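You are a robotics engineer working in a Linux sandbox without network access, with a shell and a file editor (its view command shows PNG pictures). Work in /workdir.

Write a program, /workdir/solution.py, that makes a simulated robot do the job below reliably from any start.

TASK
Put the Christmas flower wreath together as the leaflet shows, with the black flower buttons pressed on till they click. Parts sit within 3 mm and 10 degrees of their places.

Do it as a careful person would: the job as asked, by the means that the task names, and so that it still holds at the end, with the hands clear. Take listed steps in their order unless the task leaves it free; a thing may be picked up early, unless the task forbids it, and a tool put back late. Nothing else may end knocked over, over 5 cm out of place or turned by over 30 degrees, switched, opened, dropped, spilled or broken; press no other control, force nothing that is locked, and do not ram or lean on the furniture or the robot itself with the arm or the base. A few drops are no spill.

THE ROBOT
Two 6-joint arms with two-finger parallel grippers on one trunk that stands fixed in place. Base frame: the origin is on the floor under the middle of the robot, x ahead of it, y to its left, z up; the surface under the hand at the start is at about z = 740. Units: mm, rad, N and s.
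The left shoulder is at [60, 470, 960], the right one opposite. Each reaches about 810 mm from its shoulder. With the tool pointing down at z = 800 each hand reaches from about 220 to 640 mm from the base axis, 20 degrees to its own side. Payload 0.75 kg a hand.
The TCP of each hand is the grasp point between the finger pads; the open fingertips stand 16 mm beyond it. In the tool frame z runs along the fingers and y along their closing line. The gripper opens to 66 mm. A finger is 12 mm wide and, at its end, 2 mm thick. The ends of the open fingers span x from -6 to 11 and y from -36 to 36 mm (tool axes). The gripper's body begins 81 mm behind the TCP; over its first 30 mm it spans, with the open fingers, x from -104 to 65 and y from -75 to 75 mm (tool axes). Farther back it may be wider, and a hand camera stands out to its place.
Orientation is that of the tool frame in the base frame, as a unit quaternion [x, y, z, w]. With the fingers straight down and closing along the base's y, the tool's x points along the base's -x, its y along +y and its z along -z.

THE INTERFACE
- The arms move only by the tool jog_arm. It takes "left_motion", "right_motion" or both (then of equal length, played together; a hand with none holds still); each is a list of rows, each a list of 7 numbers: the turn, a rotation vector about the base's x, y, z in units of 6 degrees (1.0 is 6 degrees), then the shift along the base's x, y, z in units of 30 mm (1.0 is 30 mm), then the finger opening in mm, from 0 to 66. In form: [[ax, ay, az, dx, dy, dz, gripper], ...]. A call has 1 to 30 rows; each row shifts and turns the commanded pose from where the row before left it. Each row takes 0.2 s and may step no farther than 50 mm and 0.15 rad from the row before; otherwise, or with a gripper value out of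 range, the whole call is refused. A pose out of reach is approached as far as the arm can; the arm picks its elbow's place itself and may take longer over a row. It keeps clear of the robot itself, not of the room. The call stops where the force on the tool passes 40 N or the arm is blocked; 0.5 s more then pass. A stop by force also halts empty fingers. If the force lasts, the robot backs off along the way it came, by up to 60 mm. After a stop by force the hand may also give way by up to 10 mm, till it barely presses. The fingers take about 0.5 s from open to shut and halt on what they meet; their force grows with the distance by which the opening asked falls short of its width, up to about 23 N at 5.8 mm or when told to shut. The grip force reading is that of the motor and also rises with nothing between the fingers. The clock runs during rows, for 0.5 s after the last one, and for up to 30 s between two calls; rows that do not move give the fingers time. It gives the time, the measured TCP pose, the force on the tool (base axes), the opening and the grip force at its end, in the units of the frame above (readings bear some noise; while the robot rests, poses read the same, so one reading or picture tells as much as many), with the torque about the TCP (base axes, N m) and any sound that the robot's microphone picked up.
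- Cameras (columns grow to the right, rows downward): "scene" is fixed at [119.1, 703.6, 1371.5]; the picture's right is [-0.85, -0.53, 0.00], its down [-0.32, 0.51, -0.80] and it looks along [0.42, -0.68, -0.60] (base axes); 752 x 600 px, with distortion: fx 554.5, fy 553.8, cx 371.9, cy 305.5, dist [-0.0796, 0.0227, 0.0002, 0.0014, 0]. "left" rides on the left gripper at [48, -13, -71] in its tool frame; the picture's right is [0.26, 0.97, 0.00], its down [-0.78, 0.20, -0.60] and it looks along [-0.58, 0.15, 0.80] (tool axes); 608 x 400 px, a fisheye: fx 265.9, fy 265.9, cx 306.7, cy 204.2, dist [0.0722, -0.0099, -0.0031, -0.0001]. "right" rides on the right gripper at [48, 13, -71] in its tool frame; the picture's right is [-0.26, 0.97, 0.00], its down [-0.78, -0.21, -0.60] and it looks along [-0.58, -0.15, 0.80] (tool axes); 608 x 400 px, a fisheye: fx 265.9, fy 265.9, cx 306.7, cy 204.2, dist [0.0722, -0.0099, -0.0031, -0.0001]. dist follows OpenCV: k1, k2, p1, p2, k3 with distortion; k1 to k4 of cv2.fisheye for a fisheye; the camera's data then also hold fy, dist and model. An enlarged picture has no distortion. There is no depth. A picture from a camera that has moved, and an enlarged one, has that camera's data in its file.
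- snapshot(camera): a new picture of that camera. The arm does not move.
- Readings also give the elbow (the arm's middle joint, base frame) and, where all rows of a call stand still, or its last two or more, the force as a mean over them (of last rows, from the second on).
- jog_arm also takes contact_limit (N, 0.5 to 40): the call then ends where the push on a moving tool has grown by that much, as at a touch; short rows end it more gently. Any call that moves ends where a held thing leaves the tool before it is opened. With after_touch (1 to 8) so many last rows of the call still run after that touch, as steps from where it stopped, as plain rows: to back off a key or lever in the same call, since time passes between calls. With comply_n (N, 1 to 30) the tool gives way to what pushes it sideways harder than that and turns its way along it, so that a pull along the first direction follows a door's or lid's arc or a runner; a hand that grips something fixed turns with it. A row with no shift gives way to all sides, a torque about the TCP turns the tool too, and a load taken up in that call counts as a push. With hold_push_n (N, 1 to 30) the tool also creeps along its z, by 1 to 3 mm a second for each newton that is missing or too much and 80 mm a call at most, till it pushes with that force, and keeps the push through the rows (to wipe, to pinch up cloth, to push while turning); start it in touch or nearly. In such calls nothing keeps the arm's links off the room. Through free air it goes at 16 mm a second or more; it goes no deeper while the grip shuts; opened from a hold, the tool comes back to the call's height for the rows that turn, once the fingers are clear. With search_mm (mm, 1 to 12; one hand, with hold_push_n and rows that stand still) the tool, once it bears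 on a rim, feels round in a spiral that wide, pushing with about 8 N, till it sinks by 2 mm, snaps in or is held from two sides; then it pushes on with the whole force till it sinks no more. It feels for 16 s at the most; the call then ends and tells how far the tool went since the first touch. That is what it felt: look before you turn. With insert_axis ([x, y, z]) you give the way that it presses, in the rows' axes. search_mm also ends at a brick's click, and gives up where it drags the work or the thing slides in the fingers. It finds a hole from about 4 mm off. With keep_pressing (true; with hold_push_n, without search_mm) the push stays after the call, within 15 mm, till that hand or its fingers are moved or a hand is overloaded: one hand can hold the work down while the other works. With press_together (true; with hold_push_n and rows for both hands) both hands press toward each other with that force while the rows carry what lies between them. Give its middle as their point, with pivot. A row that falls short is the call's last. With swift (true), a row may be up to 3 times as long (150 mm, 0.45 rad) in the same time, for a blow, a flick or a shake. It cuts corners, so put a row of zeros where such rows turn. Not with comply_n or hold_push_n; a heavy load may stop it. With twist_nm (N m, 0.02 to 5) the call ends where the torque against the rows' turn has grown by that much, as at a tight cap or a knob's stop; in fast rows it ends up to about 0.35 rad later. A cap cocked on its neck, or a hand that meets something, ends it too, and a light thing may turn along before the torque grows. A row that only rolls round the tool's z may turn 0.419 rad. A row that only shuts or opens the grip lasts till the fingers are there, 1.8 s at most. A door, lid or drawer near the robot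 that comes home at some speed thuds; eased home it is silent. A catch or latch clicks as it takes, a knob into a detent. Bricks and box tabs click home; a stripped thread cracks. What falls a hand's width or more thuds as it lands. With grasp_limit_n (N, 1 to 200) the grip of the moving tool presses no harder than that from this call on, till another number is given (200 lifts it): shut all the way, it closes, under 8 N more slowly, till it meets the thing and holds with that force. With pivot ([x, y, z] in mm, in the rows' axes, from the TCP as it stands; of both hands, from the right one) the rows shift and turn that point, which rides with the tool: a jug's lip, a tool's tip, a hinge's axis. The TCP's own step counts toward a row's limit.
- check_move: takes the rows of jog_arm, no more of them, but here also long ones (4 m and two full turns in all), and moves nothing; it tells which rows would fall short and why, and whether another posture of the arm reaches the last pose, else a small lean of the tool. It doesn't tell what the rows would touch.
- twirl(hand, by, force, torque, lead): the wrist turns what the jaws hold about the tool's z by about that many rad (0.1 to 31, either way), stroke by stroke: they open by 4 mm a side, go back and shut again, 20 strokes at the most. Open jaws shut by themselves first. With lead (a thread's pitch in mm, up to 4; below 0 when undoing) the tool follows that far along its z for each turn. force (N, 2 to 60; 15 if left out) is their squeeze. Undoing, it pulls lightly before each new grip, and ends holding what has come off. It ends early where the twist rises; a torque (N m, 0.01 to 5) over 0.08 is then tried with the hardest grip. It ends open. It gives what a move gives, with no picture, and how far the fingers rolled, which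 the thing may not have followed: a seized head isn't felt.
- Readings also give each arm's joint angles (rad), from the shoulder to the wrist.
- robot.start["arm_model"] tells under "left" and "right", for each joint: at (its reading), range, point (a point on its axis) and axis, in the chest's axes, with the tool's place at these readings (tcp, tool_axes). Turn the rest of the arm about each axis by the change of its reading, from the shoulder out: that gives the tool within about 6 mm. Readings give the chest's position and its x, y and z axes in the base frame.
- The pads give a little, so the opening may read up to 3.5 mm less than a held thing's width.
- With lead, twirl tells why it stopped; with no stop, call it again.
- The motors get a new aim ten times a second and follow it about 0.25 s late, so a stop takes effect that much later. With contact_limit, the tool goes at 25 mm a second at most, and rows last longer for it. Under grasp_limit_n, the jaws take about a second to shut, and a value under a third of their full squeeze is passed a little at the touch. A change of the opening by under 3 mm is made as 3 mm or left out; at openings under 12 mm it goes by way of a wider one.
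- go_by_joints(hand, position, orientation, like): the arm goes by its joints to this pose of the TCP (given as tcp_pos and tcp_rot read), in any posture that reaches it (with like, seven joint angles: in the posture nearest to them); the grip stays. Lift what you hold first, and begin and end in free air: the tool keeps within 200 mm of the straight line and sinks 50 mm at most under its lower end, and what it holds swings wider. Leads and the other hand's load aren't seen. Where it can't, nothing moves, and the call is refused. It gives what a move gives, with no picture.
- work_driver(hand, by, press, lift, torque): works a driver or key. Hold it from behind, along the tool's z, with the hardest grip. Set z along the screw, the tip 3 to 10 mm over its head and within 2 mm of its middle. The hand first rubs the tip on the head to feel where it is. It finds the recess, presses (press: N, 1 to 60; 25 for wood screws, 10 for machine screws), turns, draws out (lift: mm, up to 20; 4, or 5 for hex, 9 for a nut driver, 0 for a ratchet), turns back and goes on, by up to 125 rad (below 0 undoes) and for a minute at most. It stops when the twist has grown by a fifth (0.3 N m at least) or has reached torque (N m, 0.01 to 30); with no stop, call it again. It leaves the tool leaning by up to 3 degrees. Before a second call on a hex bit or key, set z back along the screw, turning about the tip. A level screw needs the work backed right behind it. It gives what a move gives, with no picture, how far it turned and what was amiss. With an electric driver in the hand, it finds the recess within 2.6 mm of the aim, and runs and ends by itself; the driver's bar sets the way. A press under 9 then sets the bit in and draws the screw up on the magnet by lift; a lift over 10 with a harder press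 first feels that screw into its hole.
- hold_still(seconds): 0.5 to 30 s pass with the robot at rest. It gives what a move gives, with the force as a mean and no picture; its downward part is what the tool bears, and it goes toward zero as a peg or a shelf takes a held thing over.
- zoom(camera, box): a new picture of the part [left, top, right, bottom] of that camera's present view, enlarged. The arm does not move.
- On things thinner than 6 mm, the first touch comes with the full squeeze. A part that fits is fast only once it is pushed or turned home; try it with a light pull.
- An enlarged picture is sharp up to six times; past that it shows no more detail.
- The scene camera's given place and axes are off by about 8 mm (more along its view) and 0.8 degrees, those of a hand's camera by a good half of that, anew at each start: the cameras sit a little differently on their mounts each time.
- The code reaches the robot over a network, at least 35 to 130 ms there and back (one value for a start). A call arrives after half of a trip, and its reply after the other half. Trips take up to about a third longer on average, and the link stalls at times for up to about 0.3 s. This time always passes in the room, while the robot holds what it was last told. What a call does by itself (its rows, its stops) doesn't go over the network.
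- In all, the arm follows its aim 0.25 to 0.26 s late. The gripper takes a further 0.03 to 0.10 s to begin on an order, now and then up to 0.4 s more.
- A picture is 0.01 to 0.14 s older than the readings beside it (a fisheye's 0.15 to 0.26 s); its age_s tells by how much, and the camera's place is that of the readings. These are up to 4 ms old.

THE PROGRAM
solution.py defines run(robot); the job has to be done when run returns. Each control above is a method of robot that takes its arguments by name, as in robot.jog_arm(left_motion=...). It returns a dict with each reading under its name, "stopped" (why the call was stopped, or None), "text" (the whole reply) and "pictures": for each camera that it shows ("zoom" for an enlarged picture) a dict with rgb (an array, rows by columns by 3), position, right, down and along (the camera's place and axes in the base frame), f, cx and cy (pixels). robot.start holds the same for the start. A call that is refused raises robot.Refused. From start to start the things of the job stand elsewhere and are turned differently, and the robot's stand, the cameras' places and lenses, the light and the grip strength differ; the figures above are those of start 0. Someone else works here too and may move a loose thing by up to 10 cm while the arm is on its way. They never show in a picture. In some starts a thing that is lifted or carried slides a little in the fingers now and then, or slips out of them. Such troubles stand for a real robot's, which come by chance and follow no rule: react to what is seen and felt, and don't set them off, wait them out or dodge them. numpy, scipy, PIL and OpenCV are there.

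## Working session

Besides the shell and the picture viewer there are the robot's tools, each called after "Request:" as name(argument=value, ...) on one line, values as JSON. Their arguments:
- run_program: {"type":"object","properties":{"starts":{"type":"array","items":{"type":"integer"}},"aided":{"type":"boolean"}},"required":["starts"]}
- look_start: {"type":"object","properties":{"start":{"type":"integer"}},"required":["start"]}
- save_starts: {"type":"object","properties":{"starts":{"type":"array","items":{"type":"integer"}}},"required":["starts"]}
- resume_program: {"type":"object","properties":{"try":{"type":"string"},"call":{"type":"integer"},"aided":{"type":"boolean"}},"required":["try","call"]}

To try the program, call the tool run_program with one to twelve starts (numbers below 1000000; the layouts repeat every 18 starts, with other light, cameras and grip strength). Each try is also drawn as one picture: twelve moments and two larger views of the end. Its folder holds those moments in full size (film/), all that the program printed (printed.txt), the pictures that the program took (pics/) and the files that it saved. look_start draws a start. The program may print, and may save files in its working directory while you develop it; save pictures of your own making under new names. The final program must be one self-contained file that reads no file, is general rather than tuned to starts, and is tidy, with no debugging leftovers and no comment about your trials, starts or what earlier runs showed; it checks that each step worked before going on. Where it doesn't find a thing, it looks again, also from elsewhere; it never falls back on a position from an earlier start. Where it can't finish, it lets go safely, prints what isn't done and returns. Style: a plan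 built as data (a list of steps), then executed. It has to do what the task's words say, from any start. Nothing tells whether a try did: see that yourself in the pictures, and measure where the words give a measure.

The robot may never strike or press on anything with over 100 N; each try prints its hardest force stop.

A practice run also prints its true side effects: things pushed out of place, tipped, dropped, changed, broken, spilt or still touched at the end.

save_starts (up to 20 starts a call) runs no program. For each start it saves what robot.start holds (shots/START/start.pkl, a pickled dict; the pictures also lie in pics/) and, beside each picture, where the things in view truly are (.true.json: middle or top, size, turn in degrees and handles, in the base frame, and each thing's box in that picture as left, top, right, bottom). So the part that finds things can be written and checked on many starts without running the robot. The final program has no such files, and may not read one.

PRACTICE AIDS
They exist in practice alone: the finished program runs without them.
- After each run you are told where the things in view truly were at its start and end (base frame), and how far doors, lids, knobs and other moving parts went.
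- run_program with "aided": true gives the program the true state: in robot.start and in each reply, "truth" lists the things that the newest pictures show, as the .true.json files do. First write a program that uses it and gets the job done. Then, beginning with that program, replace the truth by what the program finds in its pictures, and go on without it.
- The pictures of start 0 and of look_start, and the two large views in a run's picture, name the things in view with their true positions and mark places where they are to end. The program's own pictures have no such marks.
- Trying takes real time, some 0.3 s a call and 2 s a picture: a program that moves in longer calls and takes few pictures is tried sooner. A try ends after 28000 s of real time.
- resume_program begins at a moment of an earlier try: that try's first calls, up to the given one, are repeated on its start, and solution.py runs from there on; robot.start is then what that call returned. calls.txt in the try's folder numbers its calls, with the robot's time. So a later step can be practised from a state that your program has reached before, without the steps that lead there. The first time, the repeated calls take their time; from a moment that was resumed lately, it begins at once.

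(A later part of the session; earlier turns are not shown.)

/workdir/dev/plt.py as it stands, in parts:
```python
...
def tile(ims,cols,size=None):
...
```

View /workdir/pics/a.png

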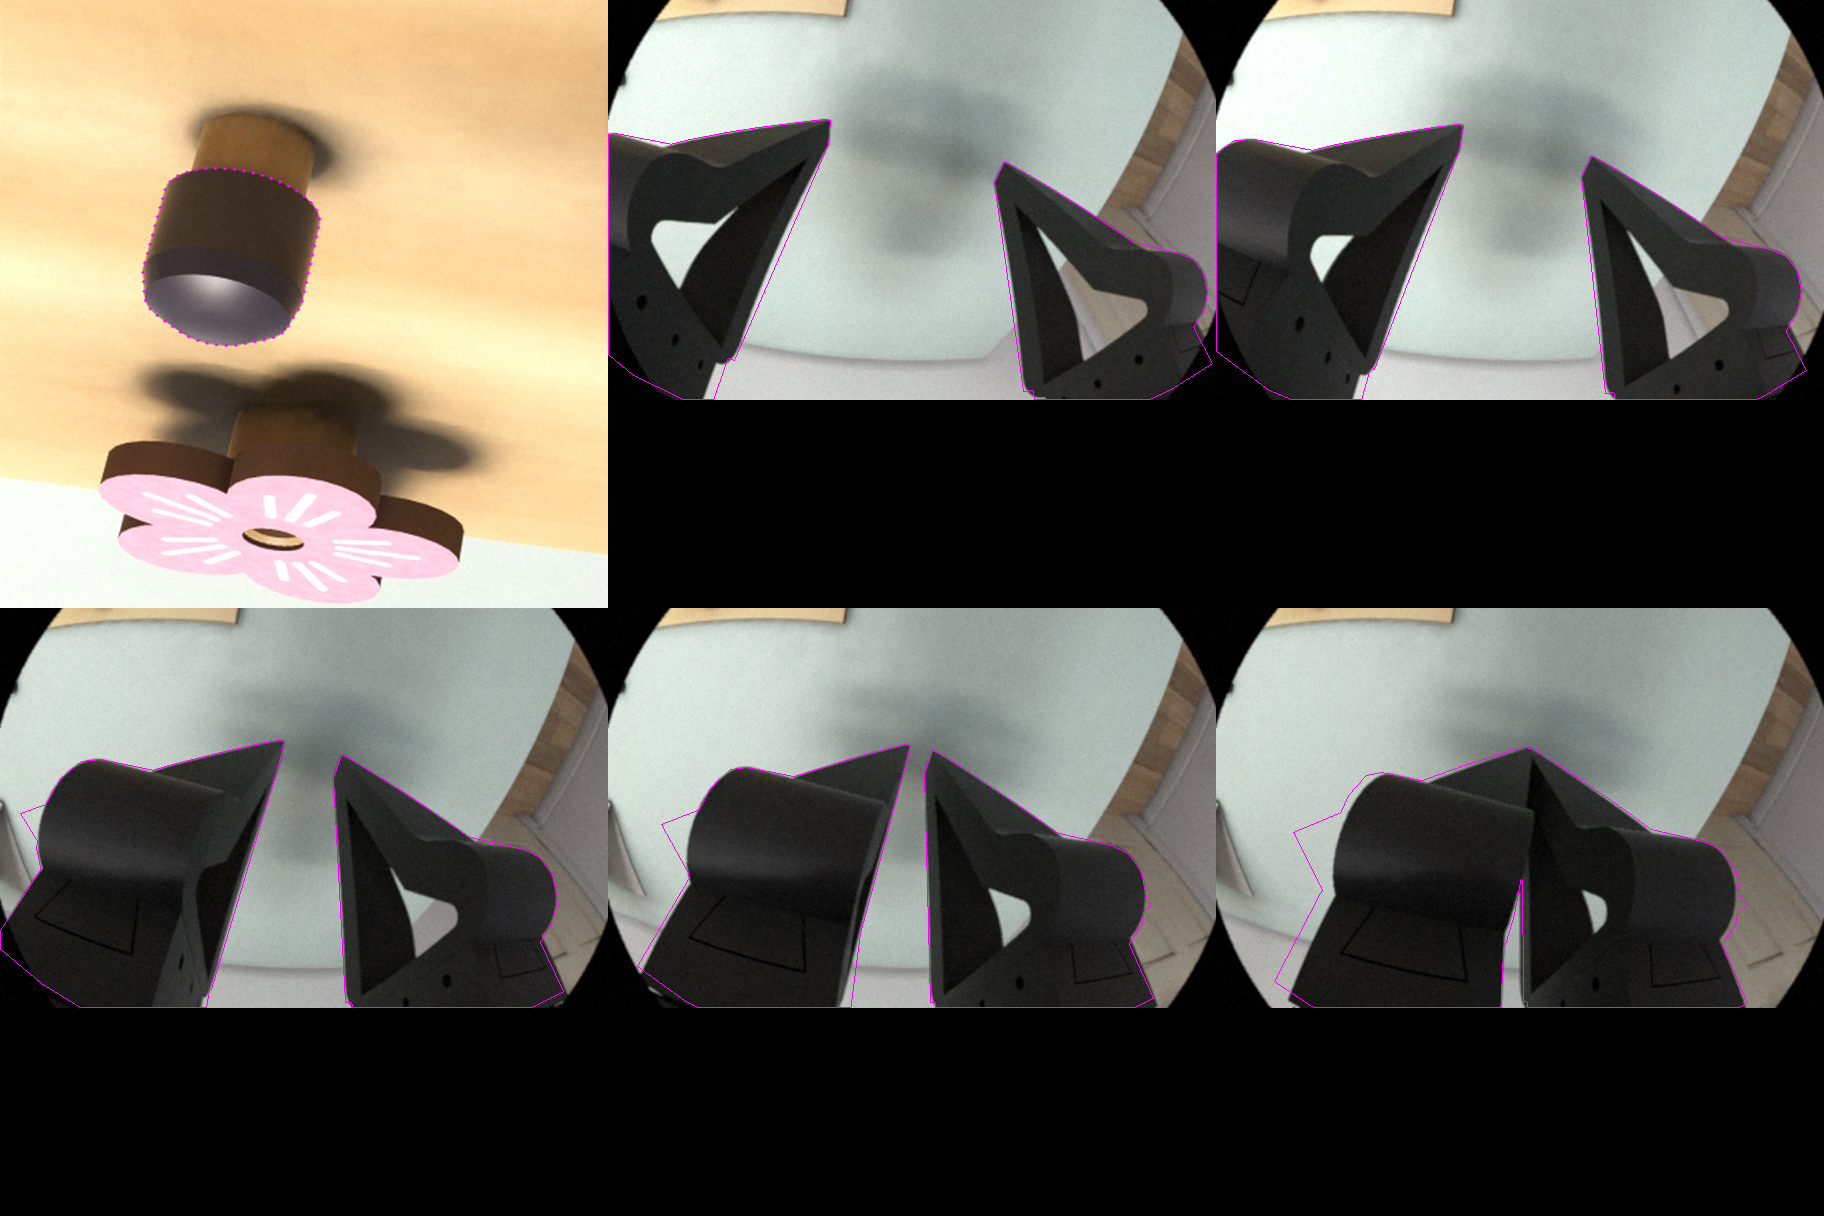

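```bash
cd /workdir; ls; ls dev src runs; cat dev/fitlib.py
```

```text
dev
pics
runs
shots
solution.py
src
start0
dev:
ba.py
e1.py
e2.py
e3.py
e4.py
e5.py
fing.py
fitlib.py
kin.py
parts.py
plt.py
ringm.py
sheet.py
v1.py
v10.py
v11.py
v12.py
v13.py
v2.py
v3.py
v4.py
v5.py
v6.py
v7.py
v8.py
v9.py
xlib.py

runs:
001_start0
003_start0
004_start0
005_start0
005_start1
005_start10
005_start11
005_start2
005_start3
005_start4
005_start5
005_start6
005_start7
005_start8
005_start9
007_start17
008_start1
008_start2
008_start3

src:
import numpy as np, cv2
from scipy.spatial.transform import Rotation as Rot
def rot(v): return cv2.Rodrigues(np.asarray(v,float))[0]
def rotvec(R): return Rot.from_matrix(R).as_rotvec()
def rz(a): return rot([0,0,a])
def pose(R=np.eye(3),p=(0,0,0)):
    T=np.eye(4);T[:3,:3]=R;T[:3,3]=p;return T
def inv(T): return pose(T[:3,:3].T,-T[:3,:3].T@T[:3,3])
def app(T,P): return P@T[:3,:3].T+T[:3,3]
class View:
    def __init__(s,pic):
        s.rgb=np.asarray(pic['rgb']); s.f=pic['f']; s.c=np.array([pic['cx'],pic['cy']])
        s.dist=np.array(pic['dist']) if pic.get('model')=='fisheye' else None
        s.T=pose(Rot.from_matrix(np.c_[pic['right'],pic['down'],pic['along']]).as_matrix(),pic['position'])
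        s.mask=np.ones(s.rgb.shape[:2],np.uint8); s._g={}
    def project(s,P):
        c=(P-s.T[:3,3])@s.T[:3,:3]
        if s.dist is None: return s.c+s.f*c[...,:2]/np.maximum(c[...,2:],1e-3)
        r=np.hypot(c[...,0],c[...,1])+1e-9; th=np.arctan2(r,c[...,2]); t=np.minimum(th,1.4)**2; k=s.dist
        return s.c+c[...,:2]*(s.f*th*(1+t*(k[0]+t*(k[1]+t*(k[2]+t*k[3]))))/r)[...,None]
    def rays(s,uv):
        x=(np.atleast_2d(uv).astype(float)-s.c)/s.f
        if s.dist is not None: x=cv2.fisheye.undistortPoints(x[None],np.eye(3),s.dist)[0]
        d=np.c_[x,np.ones(len(x))]@s.T[:3,:3].T
        return d/np.linalg.norm(d,axis=1)[:,None]
    def onz(s,uv,z):
        d=s.rays(uv);o=s.T[:3,3];return o+d*((z-o[2])/d[:,2:])
    def grad(s,b):
        if b not in s._g:
            im=cv2.GaussianBlur(s.rgb.astype(np.float32),(0,0),b)
            s._g[b]=[cv2.Sobel(im,-1,dx,1-dx,ksize=3,scale=b/8*2.5) for dx in (1,0)]
        return s._g[b]
    def clear(s,uv):
        h,w=s.mask.shape; u=np.round(uv).astype(int)
        ok=(u[...,0]>2)&(u[...,0]<w-3)&(u[...,1]>2)&(u[...,1]<h-3)
        return ok&(s.mask[np.clip(u[...,1],0,h-1),np.clip(u[...,0],0,w-1)]>0)
def sample(im,uv): return cv2.remap(im,np.ascontiguousarray(uv,np.float32),None,cv2.INTER_LINEAR,borderMode=cv2.BORDER_REPLICATE)
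ANY=np.zeros(3); BRIGHT=np.ones(3)/3**.5; GREEN=np.array([-1,1,0])/2**.5; RED=np.array([1,-1,0])/2**.5
def match(v,T,E,sig):
    "E: P,Tn,N,pol,w"
    P,Tn,N,pol,w=E
    X=app(T,P); uv=v.project(X)
    D=np.stack([(v.project(X+e*0.05)-uv)/0.05 for e in np.eye(3)],2)
    t=np.einsum('nij,nj->ni',D,Tn@T[:3,:3].T); t/=np.linalg.norm(t,axis=1)[:,None]+1e-9
    n=np.c_[t[:,1],-t[:,0]]; n*=np.sign((np.einsum('nij,nj->ni',D,N@T[:3,:3].T)*n).sum(1))[:,None]
    ok=v.clear(uv)&(w>0)
    if ok.sum()<3: return None
    scale=v.f/np.median(np.linalg.norm(X[ok]-v.T[:3,3],axis=1))
    sp=max(sig*scale,1.0); b=0.8 if sp<2.5 and v.f<500 else 1.5 if sp<8 else 3.
    step=b/2; s=np.arange(-np.ceil(2.2*sp/step)-1,np.ceil(2.2*sp/step)+2)*step
    idx=np.nonzero(ok)[0]; uv,n,t,pol,D,X=uv[idx],n[idx],t[idx],pol[idx],D[idx],X[idx]
    q=uv[:,None]+n[:,None]*s[None,:,None]
    gx,gy=[sample(g,q) for g in v.grad(b)]
    gn=-(gx*n[:,None,:1]+gy*n[:,None,1:]); gt=gx*t[:,None,:1]+gy*t[:,None,1:]
    signed=pol.any(1)[:,None]
    e=np.where(signed,(gn*pol[:,None]).sum(2),np.linalg.norm(gn,axis=2))
    c=np.where(signed,np.abs((gt*pol[:,None]).sum(2)),np.linalg.norm(gt,axis=2))
    m=np.maximum(e-1.2*c,0)[:,1:-1]
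    peak=(e[:,1:-1]>=e[:,:-2])&(e[:,1:-1]>e[:,2:])&v.clear(q[:,1:-1])
    sc=peak*m/(m+15)*np.exp(-.5*(s[1:-1]/(1.3*sp))**2)
    k=sc.argmax(1); i=np.arange(len(k))
    a,bb,cc=e[i,k],e[i,k+1],e[i,k+2]
    off=s[k+1]+step*np.clip(.5*(a-cc)/np.minimum(a-2*bb+cc,-1e-6),-.5,.5)
    st=np.where(sc[i,k]>0,m[i,k],0); conf=st**2/(st**2+8**2)
    return dict(idx=idx,uv=uv,n=n,off=off,conf=conf,w=w[idx],X=X,G=np.einsum('ni,nij->nj',n,D),scale=scale,sp=sp)
def fit(model,T,views,sigs=(3,2,1.2,.7,.4,.3,.3),prior=(20,20,20,.1,.1,.3)):
    T0=T.copy(); T=T.copy(); W0=np.diag(1/np.array(prior,float)**2)
    for sig in sigs:
        M=[match(v,T,model(app(inv(T),v.T[:3,3])),sig) for v in views]; M=[m for m in M if m]
        if not M: return T,0,0,None
        J=np.vstack([np.c_[m['G'],np.cross(m['X']-T[:3,3],m['G'])]/m['sp'] for m in M])
        r=np.concatenate([m['off']/m['sp'] for m in M]); c=np.concatenate([m['conf']*m['w'] for m in M])
        d0=np.r_[T[:3,3]-T0[:3,3],rotvec(T[:3,:3]@T0[:3,:3].T)]; d=np.zeros(6)
        for k in (1.5,1,.7,.5,.5):
            w=c/(1+((r-J@d)/k)**2)**2
            H=J.T@(J*w[:,None])+W0; d=np.linalg.solve(H,J.T@(w*r)-W0@d0)
        T=pose(rot(d[3:])@T[:3,:3],T[:3,3]+d[:3])
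    ww=np.concatenate([m['w'] for m in M])
    return T,float((c*(np.abs(r-J@d)<1)).sum()/ww.sum()),len(r),np.linalg.inv(H)
def draw(v,model,T,k=2,sig=None):
    im=cv2.resize(v.rgb[:,:,::-1],None,fx=k,fy=k,interpolation=cv2.INTER_CUBIC)
    E=model(app(inv(T),v.T[:3,3])); uv=v.project(app(T,E[0])); ok=(E[4]>0)&v.clear(uv)
    for u in (uv[ok]+.5)*k-.5: cv2.circle(im,(int(u[0]*16),int(u[1]*16)),16,(255,0,255),-1,cv2.LINE_AA,4)
    return im
def cat(parts): return [np.concatenate([p[i] for p in parts]) for i in range(5)]
def curve(xy,nrm,z,pol,w=1.):
    n=len(xy); N=np.c_[nrm,np.zeros(n)]
    return np.c_[xy,np.full(n,z)],np.c_[-N[:,1],N[:,0],np.zeros(n)],N,np.broadcast_to(pol,(n,3)),np.broadcast_to(np.asarray(w,float),(n,))
def circle(c,r,n,sign=1):
    a=(np.arange(n)+.5)*2*np.pi/n; u=np.c_[np.cos(a),np.sin(a)]; return np.asarray(c)+r*u,sign*u
def facing(xy,nrm,eye):
    d=eye[:2]-xy; return (d*nrm).sum(1)/np.sqrt((d**2).sum(1)+eye[2]**2)
def flanks(c,r,z0,z1,eye,pol,n,w=1.):
    d=eye[:2]-c; L=np.hypot(*d); a=np.arctan2(d[1],d[0]); b=np.arccos(min(r/L,1)); out=[]
    for s in(1,-1):
        u=np.array([np.cos(a+s*b),np.sin(a+s*b),0])
        out.append((np.r_[c,0]+r*u+np.linspace(z0,z1,n)[:,None]*[0,0,1],np.tile([0,0,1.],(n,1)),np.tile(u,(n,1)),np.tile(pol,(n,1)),np.full(n,w*(L>r+0.15*eye[2]))))
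    return cat(out)
def hidden(P,eye,cyl):
    "points hidden by upright cylinders (x,y,r,z0,z1)"
    h=np.zeros(len(P),bool); d=eye-P
    for x,y,r,z0,z1 in cyl:
        t0=np.maximum((z0-P[:,2])/d[:,2],0); t1=(z1-P[:,2])/d[:,2]; o=P[:,:2]-[x,y]
        t=np.clip(-(o*d[:,:2]).sum(1)/((d[:,:2]**2).sum(1)+1e-9),t0,np.maximum(t1,t0))
        h|=(t1>1e-3)&(np.hypot(*(o+t[:,None]*d[:,:2]).T)<r)
    return h
def topview(v,T,z,half,res):
    g=np.arange(-half,half+res/2,res); X,Y=np.meshgrid(g,-g)
    return sample(v.rgb,v.project(app(T,np.dstack([X,Y,np.full_like(X,z)]))))
```

```bash
cd /workdir; cat dev/ringm.py dev/parts.py dev/fing.py dev/kin.py dev/xlib.py
```

```text
from fitlib import *
RP=dict(ro=122.4,ri=72.3,h=12.,rc=97.5,cup=13.3,cupi=11.0,cuph=16.,rp=97.5,peg=2.95,pegh=24.4)
def ringmodel(p=RP,fine=True):
    cups=[p['rc']*np.array([np.cos(a),np.sin(a)]) for a in np.radians([45,135,225,315])]
    pegs=[p['rp']*np.array([np.cos(a),np.sin(a)]) for a in np.radians([0,90,180,270])]
    def model(eye):
        parts=[]
        for r,n,s in((p['ro'],240,1),(p['ri'],150,-1)):
            xy,N=circle((0,0),r,n,s); f=facing(xy,N,eye)
            parts.append(curve(xy,N,0,np.where(f[:,None]>0,GREEN,-BRIGHT),(np.abs(f-.04)>.06)*1.))
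            parts.append(curve(xy,N,-p['h'],-BRIGHT,(f>.1)*.3))
        E=cat(parts)
        E[4]=E[4]*~hidden(E[0],eye,[(*c,p['cup']+2,0,p['cuph']+1) for c in cups]+[(*c,5,0,26) for c in pegs])
        if not fine: return E
        parts=[E]
        for c in cups:
            xy,N=circle(c,p['cup'],40); f=facing(xy,N,eye)
            parts.append(curve(xy,N,p['cuph'],BRIGHT,1.))
            xy,N=circle(c,p['cupi'],32,-1)
            parts.append(curve(xy,N,p['cuph']-p.get('ch',1),BRIGHT,(facing(xy,N,eye)>-.5)*.5))
            parts.append(flanks(c,p['cup'],3,p['cuph']-3,eye,ANY,5,.3))
        for c in pegs:
            parts.append(flanks(c,p['peg'],9,p['pegh']-4,eye,RED,6,1))
            xy,N=circle(c,p['peg'],12); f=facing(xy,N,eye)
            parts.append(curve(xy,N,p['pegh']-2,BRIGHT,(f>-.45)*1.))
        return cat(parts)
    return model
from fitlib import *
def walk(pts,step,n=None):
    "samples and right-hand normals of a polyline"
    pts=np.array(pts,float); d=np.diff(pts,axis=0); L=np.r_[0,np.cumsum(np.linalg.norm(d,axis=1))]
    n=n or max(1,round(L[-1]/step)); s=(np.arange(n)+.5)*L[-1]/n
    xy=np.c_[np.interp(s,L,pts[:,0]),np.interp(s,L,pts[:,1])]; t=d[np.searchsorted(L,s)-1]
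    return xy,np.c_[t[:,1],-t[:,0]]/np.linalg.norm(t,axis=1)[:,None]
def around(c,k,mirror=True):
    xy,n=c
    if mirror: xy,n=np.r_[xy,xy*[1,-1]],np.r_[n,n*[1,-1]]
    Rs=[rz(2*np.pi*i/k)[:2,:2].T for i in range(k)]
    return np.vstack([xy@R for R in Rs]),np.vstack([n@R for R in Rs])
def stroke(a,b,w,n):
    xy,N=walk([a,b],1,n); return np.r_[xy+N*w/2,xy-N*w/2],np.r_[N,-N]
def both(*c): return np.vstack([x[0] for x in c]),np.vstack([x[1] for x in c])
def plate(c,z,eye,pol=BRIGHT):
    f=facing(*c,eye)
    return [curve(*c,z,np.where(f[:,None]>.05,pol,ANY),np.where(np.abs(f-.03)<.06,.3,1)),curve(*c,0,ANY,(f>.2)*.3)]
LP=dict(h=5.,H=8.,boss=10.5,sx=7.,sy=3.35,w1=11.1,w2=12.6,w3=13.05,w4=12.4,w5=10.7,w6=8.1,w7=4.8,w8=2.2,v0=12.3,vp=6.,vx=5.9,vy=6.55)
def leafmodel(p):
    out=around(walk([(38.5,0),(37.4,p['w8']),(35,p['w7']),(31.2,p['w6']),(27.1,p['w5']),(23,p['w4']),(18.4,p['w3']),(14.7,p['w2']),(10.5,p['w1']),(8,9.6)],1.5,24),2)
    veins=around(both(*[stroke((p['v0']+i*p['vp']+1.5/6*p['vx'],1.5/6*p['vy']),(p['v0']+i*p['vp']+p['vx'],p['vy']),.55,3) for i in range(3)]),2)
    rib=around(stroke((13,0),(35,0),.85,10),2,False)
    slot=around(both(walk([(0,p['sy']),(p['sx']-.5,p['sy'])],1,5),walk([(p['sx'],p['sy']-.5),(p['sx'],0)],1,3)),2)
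    boss=circle((0,0),p['boss'],40)
    def model(eye):
        E=cat(plate(out,p['h'],eye)+[curve(*veins,p['h'],BRIGHT,.5),curve(*rib,p['h'],BRIGHT,.7)])
        E[4]=E[4]*~hidden(E[0],eye,[(0,0,p['boss']+.5,0,p['H'])])
        return cat([E,curve(*slot,p['H'],BRIGHT),curve(*boss,p['H'],ANY,.5)])
    return model
WP=dict(h=8.,a=11.,b=9.6,hole=4.15,s=15.5,w=1.4,r0=8.9,r1=19.3,r2=15.9)
def flowermodel(p):
    t=np.linspace(0,1.52,20); out=around(walk(np.c_[25-p['a']+p['a']*np.cos(t),p['b']*np.sin(t)],1,11),5)
    u=np.array([np.cos(np.radians(p['s'])),np.sin(np.radians(p['s']))])
    st=both(around(stroke(u*9.3,u*15.5,p['w'],3),5),around(stroke((9.3,0),(19,0),p['w'],5),5,False))
    ends=around((np.array([[p['r0']-.7,0],[p['r1']+.7,0]]),np.array([[-1.,0],[1,0]])),5,False)
    hole=circle((0,0),p['hole'],20,-1)
    return lambda eye:cat(plate(out,p['h'],eye)+[curve(*st,p['h'],BRIGHT,.7),curve(*ends,p['h'],BRIGHT,.5),curve(*hole,p['h'],ANY)])
CP=dict(h=6.,H=10.,br=20.7,b=3.25,bo=3.75,hub=17.2,bore=14.6,y1=1.6,y2=3.5,y3=6.5,x4=21.9,y4=5.4)
def collarmodel(p):
    u=np.array([3**.5/2,.5]); t=np.radians(np.linspace(-40,30,6))
    out=around(both(walk([(29.5,0),(28.7,p['y1']),(26.3,p['y2']),(24.3,p['y3'])],1,7),walk([(24.1,p['y3']),(p['x4'],p['y4'])],1,2),walk(u*p['br']+p['bo']*np.c_[np.cos(t),np.sin(t)],1,3)),6)
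    berry=around(circle(u*p['br'],p['b'],14),6,False); vein=around(stroke((19,0),(28,0),.7,5),6,False)
    hub=circle((0,0),p['hub'],48); bore=circle((0,0),p['bore'],48,-1)
    def model(eye):
        E=cat(plate(out,p['h'],eye,GREEN)+[curve(*berry,p['h'],RED),curve(*vein,p['h'],BRIGHT,.7)])
        E[4]=E[4]*~hidden(E[0],eye,[(0,0,p['hub']+.5,0,p['H'])])
        return cat([E,curve(*hub,p['H'],BRIGHT,(facing(*hub,eye)>.1)*.5),curve(*bore,p['H'],BRIGHT,(facing(*bore,eye)>.05)*.5)])
    return model
def lathe(profile,eye,pol,n=60):
    "silhouette of a convex body of revolution, profile [(r,z)]"
    a=np.arange(48)*np.pi/24; P=np.vstack([np.c_[r*np.cos(a),r*np.sin(a),np.full(48,z)] for r,z in profile]); c=P.mean(0)
    w=(c-eye)/np.linalg.norm(c-eye); u=np.cross(w,[.6,.8,0]); u/=np.linalg.norm(u); v=np.cross(w,u); d=P-eye
    uv=np.c_[d@u,d@v]/(d@w)[:,None]; k=cv2.convexHull((uv*1e3).astype(np.float32),returnPoints=False).ravel(); k=np.roll(k,-k.argmin()); k=np.r_[k,k[0]]
    L=np.r_[0,np.cumsum(np.linalg.norm(np.diff(uv[k],axis=0),axis=1))]; s=(np.arange(n)+.5)*L[-1]/n
    X=np.stack([np.interp(s,L,P[k,i]) for i in range(3)],1); t=np.diff(P[k],axis=0)[np.searchsorted(L,s)-1]; t/=np.linalg.norm(t,axis=1)[:,None]
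    N=np.cross(t,X-eye); N*=np.sign((N*(X-c)).sum(1))[:,None]/np.linalg.norm(N,axis=1)[:,None]
    return X,t,N,np.tile(pol,(n,1)),np.ones(n)
BP=dict(r=7.5,z1=11.,r2=6.7,z2=13.5,r3=3.5,z3=14.6)
def buttonmodel(p): return lambda eye:list(lathe([(p['r'],0),(p['r'],p['z1']),(p['r2'],p['z2']),(p['r3'],p['z3']),(.3,15)],eye,-BRIGHT))
from fitlib import *
FP=dict(xp=6.,xm=-6.,zt=16.,th=2.,sxp=.35,sxm=0.,sy=.25,off=0.,sin=0.)
def seg(a,b,N,pol,n,w=1.):
    a,b=np.array(a,float),np.array(b,float); t=(b-a)/np.linalg.norm(b-a); u=(np.arange(n)+.5)/n
    return a+u[:,None]*(b-a),np.tile(t,(n,1)),np.tile(np.array(N,float),(n,1)),np.tile(pol,(n,1)),np.full(n,w)
def fingermodel(p,gap):
    def model(eye):
        parts=[]
        for s in(1,-1):
            y=gap/2+p['off']; z=p['zt']; vis=float(s*(s*y-eye[1])>4)
            def A(d): return (p['xp']+p['sxp']*d,s*(y+p['th']+p['sy']*d),z-d)
            def B(d): return (p['xm']-p['sxm']*d,s*(y+p['sin']*d),z-d)
            parts+=[seg(A(1),A(22),(1,s,.5),-BRIGHT,20),seg(B(1),B(55),(-1,0,0),-BRIGHT,30,vis),
                    seg((p['xp']-1,s*y,z),(p['xm']+1,s*y,z),(0,0,1),-BRIGHT,12,vis),seg((p['xp'],s*(y+.5),z),(p['xp'],s*(y+p['th']-.5),z),(0,0,1),-BRIGHT,2,.5)]
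        return cat(parts)
    return model
import numpy as np
from scipy.spatial.transform import Rotation as Rot
class Kin:
    def __init__(s,m,chest):
        J=[0,1,3,4,5,6]
        s.at=np.array(m['at'])[J]; s.pt=np.array(m['point'])[J]+chest; s.ax=np.array(m['axis'])[J]; s.ax/=np.linalg.norm(s.ax,axis=1)[:,None]
        s.p=np.array(m['tcp'])+chest; s.R=Rot.from_matrix(np.array(m['tool_axes']).T).as_matrix()
    def fk(s,q):
        R=np.eye(3); t=np.zeros(3); A=[];P=[]
        for a,c,d in zip(s.ax,s.pt,q-s.at):
            A.append(R@a); P.append(R@c+t)
            r=Rot.from_rotvec(a*d).as_matrix()
            t=t+R@(c-r@c); R=R@r
        p=R@s.p+t
        A=np.array(A);P=np.array(P)
        return p,R@s.R,np.vstack([np.cross(A,p-P).T,A.T])
    def ik(s,p,R,q):
        q=np.array(q,float)
        for i in range(30):
            a,B,J=s.fk(q)
            e=np.r_[p-a,Rot.from_matrix(R@B.T).as_rotvec()]
            d=np.linalg.solve(J,e); d*=min(1,0.4/(np.abs(d).max()+1e-12)); q+=d
            if np.abs(d).max()<1e-7: break
        return q
import numpy as np, pickle, time, cv2
from scipy.spatial.transform import Rotation as Rot
R0=np.diag([-1.,1,-1])
def rz(d): return Rot.from_euler('z',d,degrees=True).as_matrix()
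def ry(d): return Rot.from_euler('y',d,degrees=True).as_matrix()
def rx(d): return Rot.from_euler('x',d,degrees=True).as_matrix()
class X:
    def __init__(s,robot):
        s.r=robot; s.last=robot.start; s.cmd={}; s.g={}; s.log=[]
        for h in ('left','right'):
            s.cmd[h]=s.pose(h); s.g[h]=66.
    def pose(s,h):
        return np.array(s.last[h+'_tcp_pos'],float), Rot.from_quat(s.last[h+'_tcp_rot']).as_matrix()
    def jog(s,h,rows,**k):
        s.last=s.r.jog_arm(**{h+'_motion':[[float(x) for x in r] for r in rows]},**k)
        s.log.append(('jog',h,rows,k,{a:b for a,b in s.last.items() if a not in('pictures',)}))
        return s.last
    def go(s,h,p,R=None,g=None,step=30.,wait=0,**k):
        p0,Rc=s.cmd[h]; p=np.array(p,float)
        if R is None: R=Rc
        if g is not None: s.g[h]=g
        rv=Rot.from_matrix(R@Rc.T).as_rotvec()
        n=int(max(1,np.ceil(np.linalg.norm(p-p0)/step),np.ceil(np.linalg.norm(rv)/0.13)))
        rows=[list(np.degrees(rv)/6/n)+list((p-p0)/30/n)+[s.g[h]]]*n+[[0]*6+[s.g[h]]]*wait
        for i in range(0,len(rows),30): s.jog(h,rows[i:i+30],**k)
        s.cmd[h]=(p,R)
        q,Q=s.pose(h)
        if s.last['stopped'] or np.abs(q-p).max()>15: print(h,'t',s.last['time_s'],'cmd',p.round(1),'err',(q-p).round(1),'rot',np.degrees(Rot.from_matrix(Q@R.T).as_rotvec()).round(1),'F',s.last[h+'_wrist_force'],'gap',s.last[h+'_finger_gap'],s.last['stopped'])
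    def pic(s,cam,box=None,tag=''):
        r=s.r.snapshot(camera=cam) if box is None else s.r.zoom(camera=cam,box=[float(b) for b in box])
        p=r['pictures']['zoom' if box is not None else cam]
        p={k:p[k] for k in p}
        s.log.append(('pic',cam,tag,p,{a:b for a,b in s.last.items() if a not in('pictures',)}))
        return p
    def save(s):
        pickle.dump(s.log,open('log.pkl','wb'))
CAMP={'left':np.array([48,-13,-71.]),'right':np.array([48,13,-71.])}
def proj(p,P):
    P=np.atleast_2d(P)-np.array(p['position'])
    c=np.c_[P@p['right'],P@p['down'],P@p['along']]
    if p.get('model')=='fisheye':
        r=np.hypot(c[:,0],c[:,1]); th=np.arctan2(r,c[:,2]); k=p['dist']
        d=th*(1+k[0]*th**2+k[1]*th**4+k[2]*th**6+k[3]*th**8)/np.maximum(r,1e-9)
        return np.c_[p['cx']+p['f']*c[:,0]*d,p['cy']+p['f']*c[:,1]*d]
    x=c[:,:2]/c[:,2:]
    if p.get('model')=='radial':
        k=p['dist']; r2=(x**2).sum(1,keepdims=True); x=x*(1+k[0]*r2+k[1]*r2**2)
    return x*p['f']+[p['cx'],p['cy']]
def ray(p,uv):
    uv=np.atleast_2d(uv).astype(float)
    x=(uv-[p['cx'],p['cy']])/p['f']
    if p.get('model')=='fisheye':
        x=cv2.fisheye.undistortPoints(x[None],np.eye(3),np.array(p['dist']))[0]
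    if p.get('model')=='radial':
        x=cv2.undistortPoints(x[:,None],np.eye(3),np.array(p['dist']))[:,0]
    return x[:,:1]*p['right']+x[:,1:]*p['down']+np.array(p['along'])
def onz(p,uv,z):
    d=ray(p,uv); o=np.array(p['position']); return o+d*((z-o[2])/d[:,2:])
def look(x,h,target,dist,elev,yaw,pitch,rad,tag):
    "camera at dist from the target, elev degrees off vertical"
    R=rz(yaw)@ry(pitch)@R0
    back=rz(yaw)@np.array([-np.sin(np.radians(elev)),0,np.cos(np.radians(elev))])
    p=np.array(target)+back*dist-R@CAMP[h]
    x.go(h,p,R,wait=1)
    s=x.pic(h,tag=tag+'_full')
    uv=proj(s,target)[0]
    for r in rad:
        w=r/dist*266
        x.pic(h,[max(0,uv[0]-w),max(0,uv[1]-w),min(608,uv[0]+w),min(400,uv[1]+w)],tag=tag)
def sync(x,h,p,R):
    x.last=x.r.go_by_joints(hand=h,position=[float(v) for v in p],orientation=[float(v) for v in Rot.from_matrix(R).as_quat()])
    x.cmd[h]=(np.array(p,float),R); q,Q=x.pose(h)
    x.log.append(('sync',h,(np.array(p,float),R),{},{a:b for a,b in x.last.items() if a not in('pictures',)}))
    print('sync',h,x.last['time_s'],(q-p).round(1),np.degrees(Rot.from_matrix(Q@R.T).as_rotvec()).round(1))
```

View /workdir/start0/pics/000_scene.png

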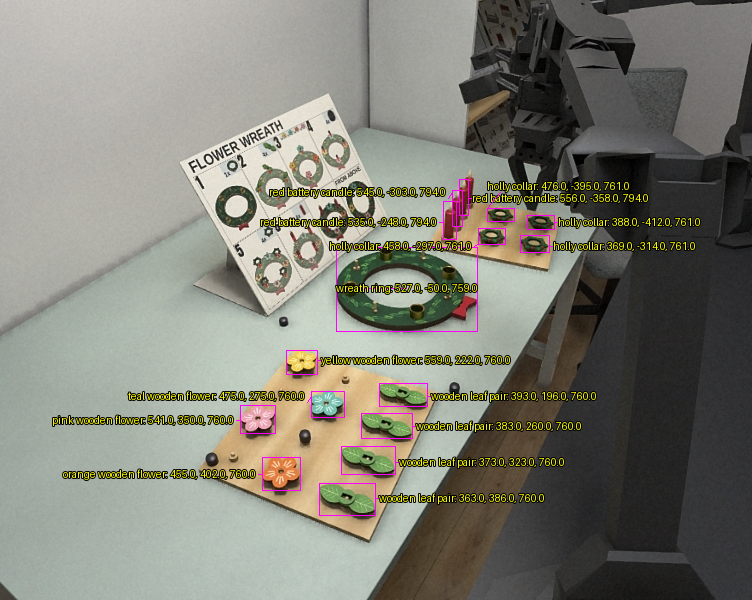

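```bash
cd /workdir; ls runs/004_start0 runs/004_start0/pics | head -120; cat dev/plt.py dev/sheet.py; cat dev/e5.py
```

```text
runs/004_start0:
calls.txt
film
film.png
log.pkl
pics
printed.txt
solution.py

runs/004_start0/pics:
000_left.json
000_left.png
000_right.json
000_right.png
000_scene.json
000_scene.png
003_left.json
003_left.png
004_zoom.json
004_zoom.png
007_left.json
007_left.png
008_zoom.json
008_zoom.png
009_zoom.json
009_zoom.png
011_left.json
011_left.png
012_zoom.json
012_zoom.png
013_zoom.json
013_zoom.png
016_left.json
016_left.png
017_zoom.json
017_zoom.png
019_left.json
019_left.png
020_zoom.json
020_zoom.png
022_left.json
022_left.png
023_zoom.json
023_zoom.png
026_left.json
026_left.png
027_zoom.json
027_zoom.png
029_left.json
029_left.png
030_zoom.json
030_zoom.png
034_left.json
034_left.png
035_zoom.json
035_zoom.png
037_left.json
037_left.png
038_zoom.json
038_zoom.png
039_zoom.json
039_zoom.png
041_left.json
041_left.png
042_zoom.json
042_zoom.png
045_left.json
045_left.png
046_zoom.json
046_zoom.png
047_zoom.json
047_zoom.png
049_left.json
049_left.png
050_zoom.json
050_zoom.png
052_left.json
052_left.png
053_zoom.json
053_zoom.png
056_left.json
056_left.png
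057_zoom.json
057_zoom.png
062_right.json
062_right.png
063_zoom.json
063_zoom.png
067_right.json
067_right.png
068_zoom.json
068_zoom.png
070_right.json
070_right.png
071_zoom.json
071_zoom.png
076_right.json
076_right.png
077_zoom.json
077_zoom.png
079_right.json
079_right.png
080_zoom.json
080_zoom.png
081_zoom.json
081_zoom.png
082_zoom.json
082_zoom.png
import numpy as np, cv2
COL=[(200,0,0),(0,0,220),(0,150,0),(200,0,200),(0,150,200),(0,0,0)]
def panel(series,w=1200,h=200,title='',line=True):
    im=np.full((h,w,3),255,np.uint8)
    S=[(np.arange(len(s)),np.asarray(s,float)) if not isinstance(s,tuple) else (np.asarray(s[0],float),np.asarray(s[1],float)) for s in series]
    x0=min(s[0].min() for s in S);x1=max(s[0].max() for s in S);y0=min(np.nanmin(s[1]) for s in S);y1=max(np.nanmax(s[1]) for s in S)
    if y1==y0:y1+=1
    for k in range(5):
        y=int(h-10-(h-20)*k/4); cv2.line(im,(50,y),(w,y),(220,220,220)); cv2.putText(im,'%.4g'%(y0+(y1-y0)*k/4),(0,y+4),0,0.4,(0,0,0))
    for i,(x,y) in enumerate(S):
        P=np.c_[55+(x-x0)/(x1-x0+1e-9)*(w-65),h-10-(y-y0)/(y1-y0)*(h-20)]
        P=P[np.isfinite(P).all(1)].astype(np.int32)
        if line: cv2.polylines(im,[P],False,COL[i%6],1,cv2.LINE_AA)
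        for p in P: cv2.circle(im,tuple(int(v) for v in p),2,COL[i%6],-1)
    cv2.putText(im,title+' x %.4g..%.4g'%(x0,x1),(60,15),0,0.5,(0,0,0))
    return im
def save(fn,panels): cv2.imwrite(fn,np.vstack(panels))
def tile(ims,cols,size=None):
    ims=[np.ascontiguousarray(i if i.ndim==3 else np.dstack([i]*3)) for i in ims]
    if size: ims=[cv2.resize(i,(size,int(round(size*i.shape[0]/i.shape[1]))),interpolation=cv2.INTER_AREA) for i in ims]
    H=max(i.shape[0] for i in ims);W=max(i.shape[1] for i in ims)
    rows=(len(ims)+cols-1)//cols
    out=np.zeros((rows*H,cols*W,3),np.uint8)
    for k,i in enumerate(ims): out[k//cols*H:k//cols*H+i.shape[0],k%cols*W:k%cols*W+i.shape[1]]=i
    return out
import sys,pickle,cv2,numpy as np
sys.path.insert(0,'/workdir/dev'); import plt
log=[e for e in pickle.load(open(sys.argv[1]+'/log.pkl','rb')) if e[0]=='pic']
ims=[]
for i,e in enumerate(log):
    if e[2].endswith('_full'): continue
    im=e[3]['rgb'][:,:,::-1].copy(); cv2.putText(im,f"{i} {e[2]} f{e[3]['f']:.0f}",(5,25),0,0.7,(0,0,255),2); ims.append(im)
for k in range(0,len(ims),9): cv2.imwrite(f'/workdir/pics/s{k//9}.png',plt.tile(ims[k:k+9],3))
print(len(ims))
def run(robot):
    x=X(robot); data=[]
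    for h,sg in(('left',1),('right',-1)):
        K=Kin(robot.start['arm_model'][h],np.array([0,0,960.]))
        def rd():
            p,R=x.pose(h); return K.ik(p,R,np.array(x.last[h+'_joint angles'])[[0,1,3,4,5,6]])
        def to(qs):
            rows=[];p0,Rc=x.cmd[h]
            for q in qs:
                p,R,_=K.fk(q); rows.append(list(np.degrees(Rot.from_matrix(R@Rc.T).as_rotvec())/6)+list((p-p0)/30)+[66]); p0,Rc=p,R
            x.jog(h,rows); x.cmd[h]=(p0,Rc); data.append((h,k,qs[-1].copy(),rd(),x.last[h+'_wrist_force'],x.last['stopped']))
        sync(x,h,[400,sg*500,1000],R0)
        for k,(r,z,tilt,yaw) in enumerate([(280,880,0,0),(380,880,0,60),(470,870,0,-90),(540,870,0,0),(570,870,0,120),(600,880,-20,0)]):
            az=sg*14
            p=np.array([60+r*np.cos(np.radians(az)),sg*470+r*np.sin(np.radians(az)),z]);R=rz(az+yaw)@ry(tilt)@R0
            x.go(h,p,R); q=K.ik(p,R,rd())
            for s in(np.array([1,-1,1,1,1,1]),np.array([-1,1,-1,-1,-1,-1]),np.array([1,-1,-1,-1,1,-1]),np.array([-1,1,1,1,-1,1])):
                st=s*np.array([.004,.01,.009,.006,.006,.006])
                to([q+st*(i+1) for i in range(6)]); q=q+st*6
                for d in(.002,.002,.002,.002,.006):
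                    q=q+s*d; to([q])
        x.go(h,[400,sg*500,1000],R0)
    pickle.dump(data,open('data.pkl','wb'))
```

```bash
cd /workdir; python3 - <<'E'
import sys,pickle,cv2,numpy as np
sys.path.insert(0,'dev'); import plt
log=[e for e in pickle.load(open('runs/004_start0/log.pkl','rb')) if e[0]=='pic']
for i,e in enumerate(log): print(i,e[1],e[2],round(e[3]['f']),end=' | ')
ims=[log[i][3]['rgb'][:,:,::-1] for i in (41,43,44,45)]
cv2.imwrite('pics/a.png',plt.tile(ims,2))
E
```

```text
0 left leaf_full 266 | 1 left leaf 904 | 2 left leaf_full 266 | 3 left leaf 923 | 4 left leaf 2182 | 5 left leaf_full 266 | 6 left leaf 1275 | 7 left leaf 2268 | 8 left flower_full 266 | 9 left flower 1351 | 10 left flower_full 266 | 11 left flower 1241 | 12 left flower_full 266 | 13 left flower 1682 | 14 left button_full 266 | 15 left button 1920 | 16 left button_full 266 | 17 left button 1673 | 18 left ring_full 266 | 19 left ring 362 | 20 left peg_full 266 | 21 left peg 415 | 22 left peg 1327 | 23 left peg_full 266 | 24 left peg 1650 | 25 left peg_full 266 | 26 left peg 406 | 27 left peg 1355 | 28 left peg_full 266 | 29 left peg 1626 | 30 left cup_full 266 | 31 left cup 1628 | 32 left cup_full 266 | 33 left cup 1213 | 34 right collar_full 266 | 35 right collar 1022 | 36 right collar_full 266 | 37 right collar 1447 | 38 right candle_full 266 | 39 right candle 974 | 40 right leaflet_full 266 | 41 right leaflet 800 | 42 right leaflet_full 266 | 43 right leaflet 142 | 44 right leaflet 1348 | 45 right leaflet 1413 | 
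```

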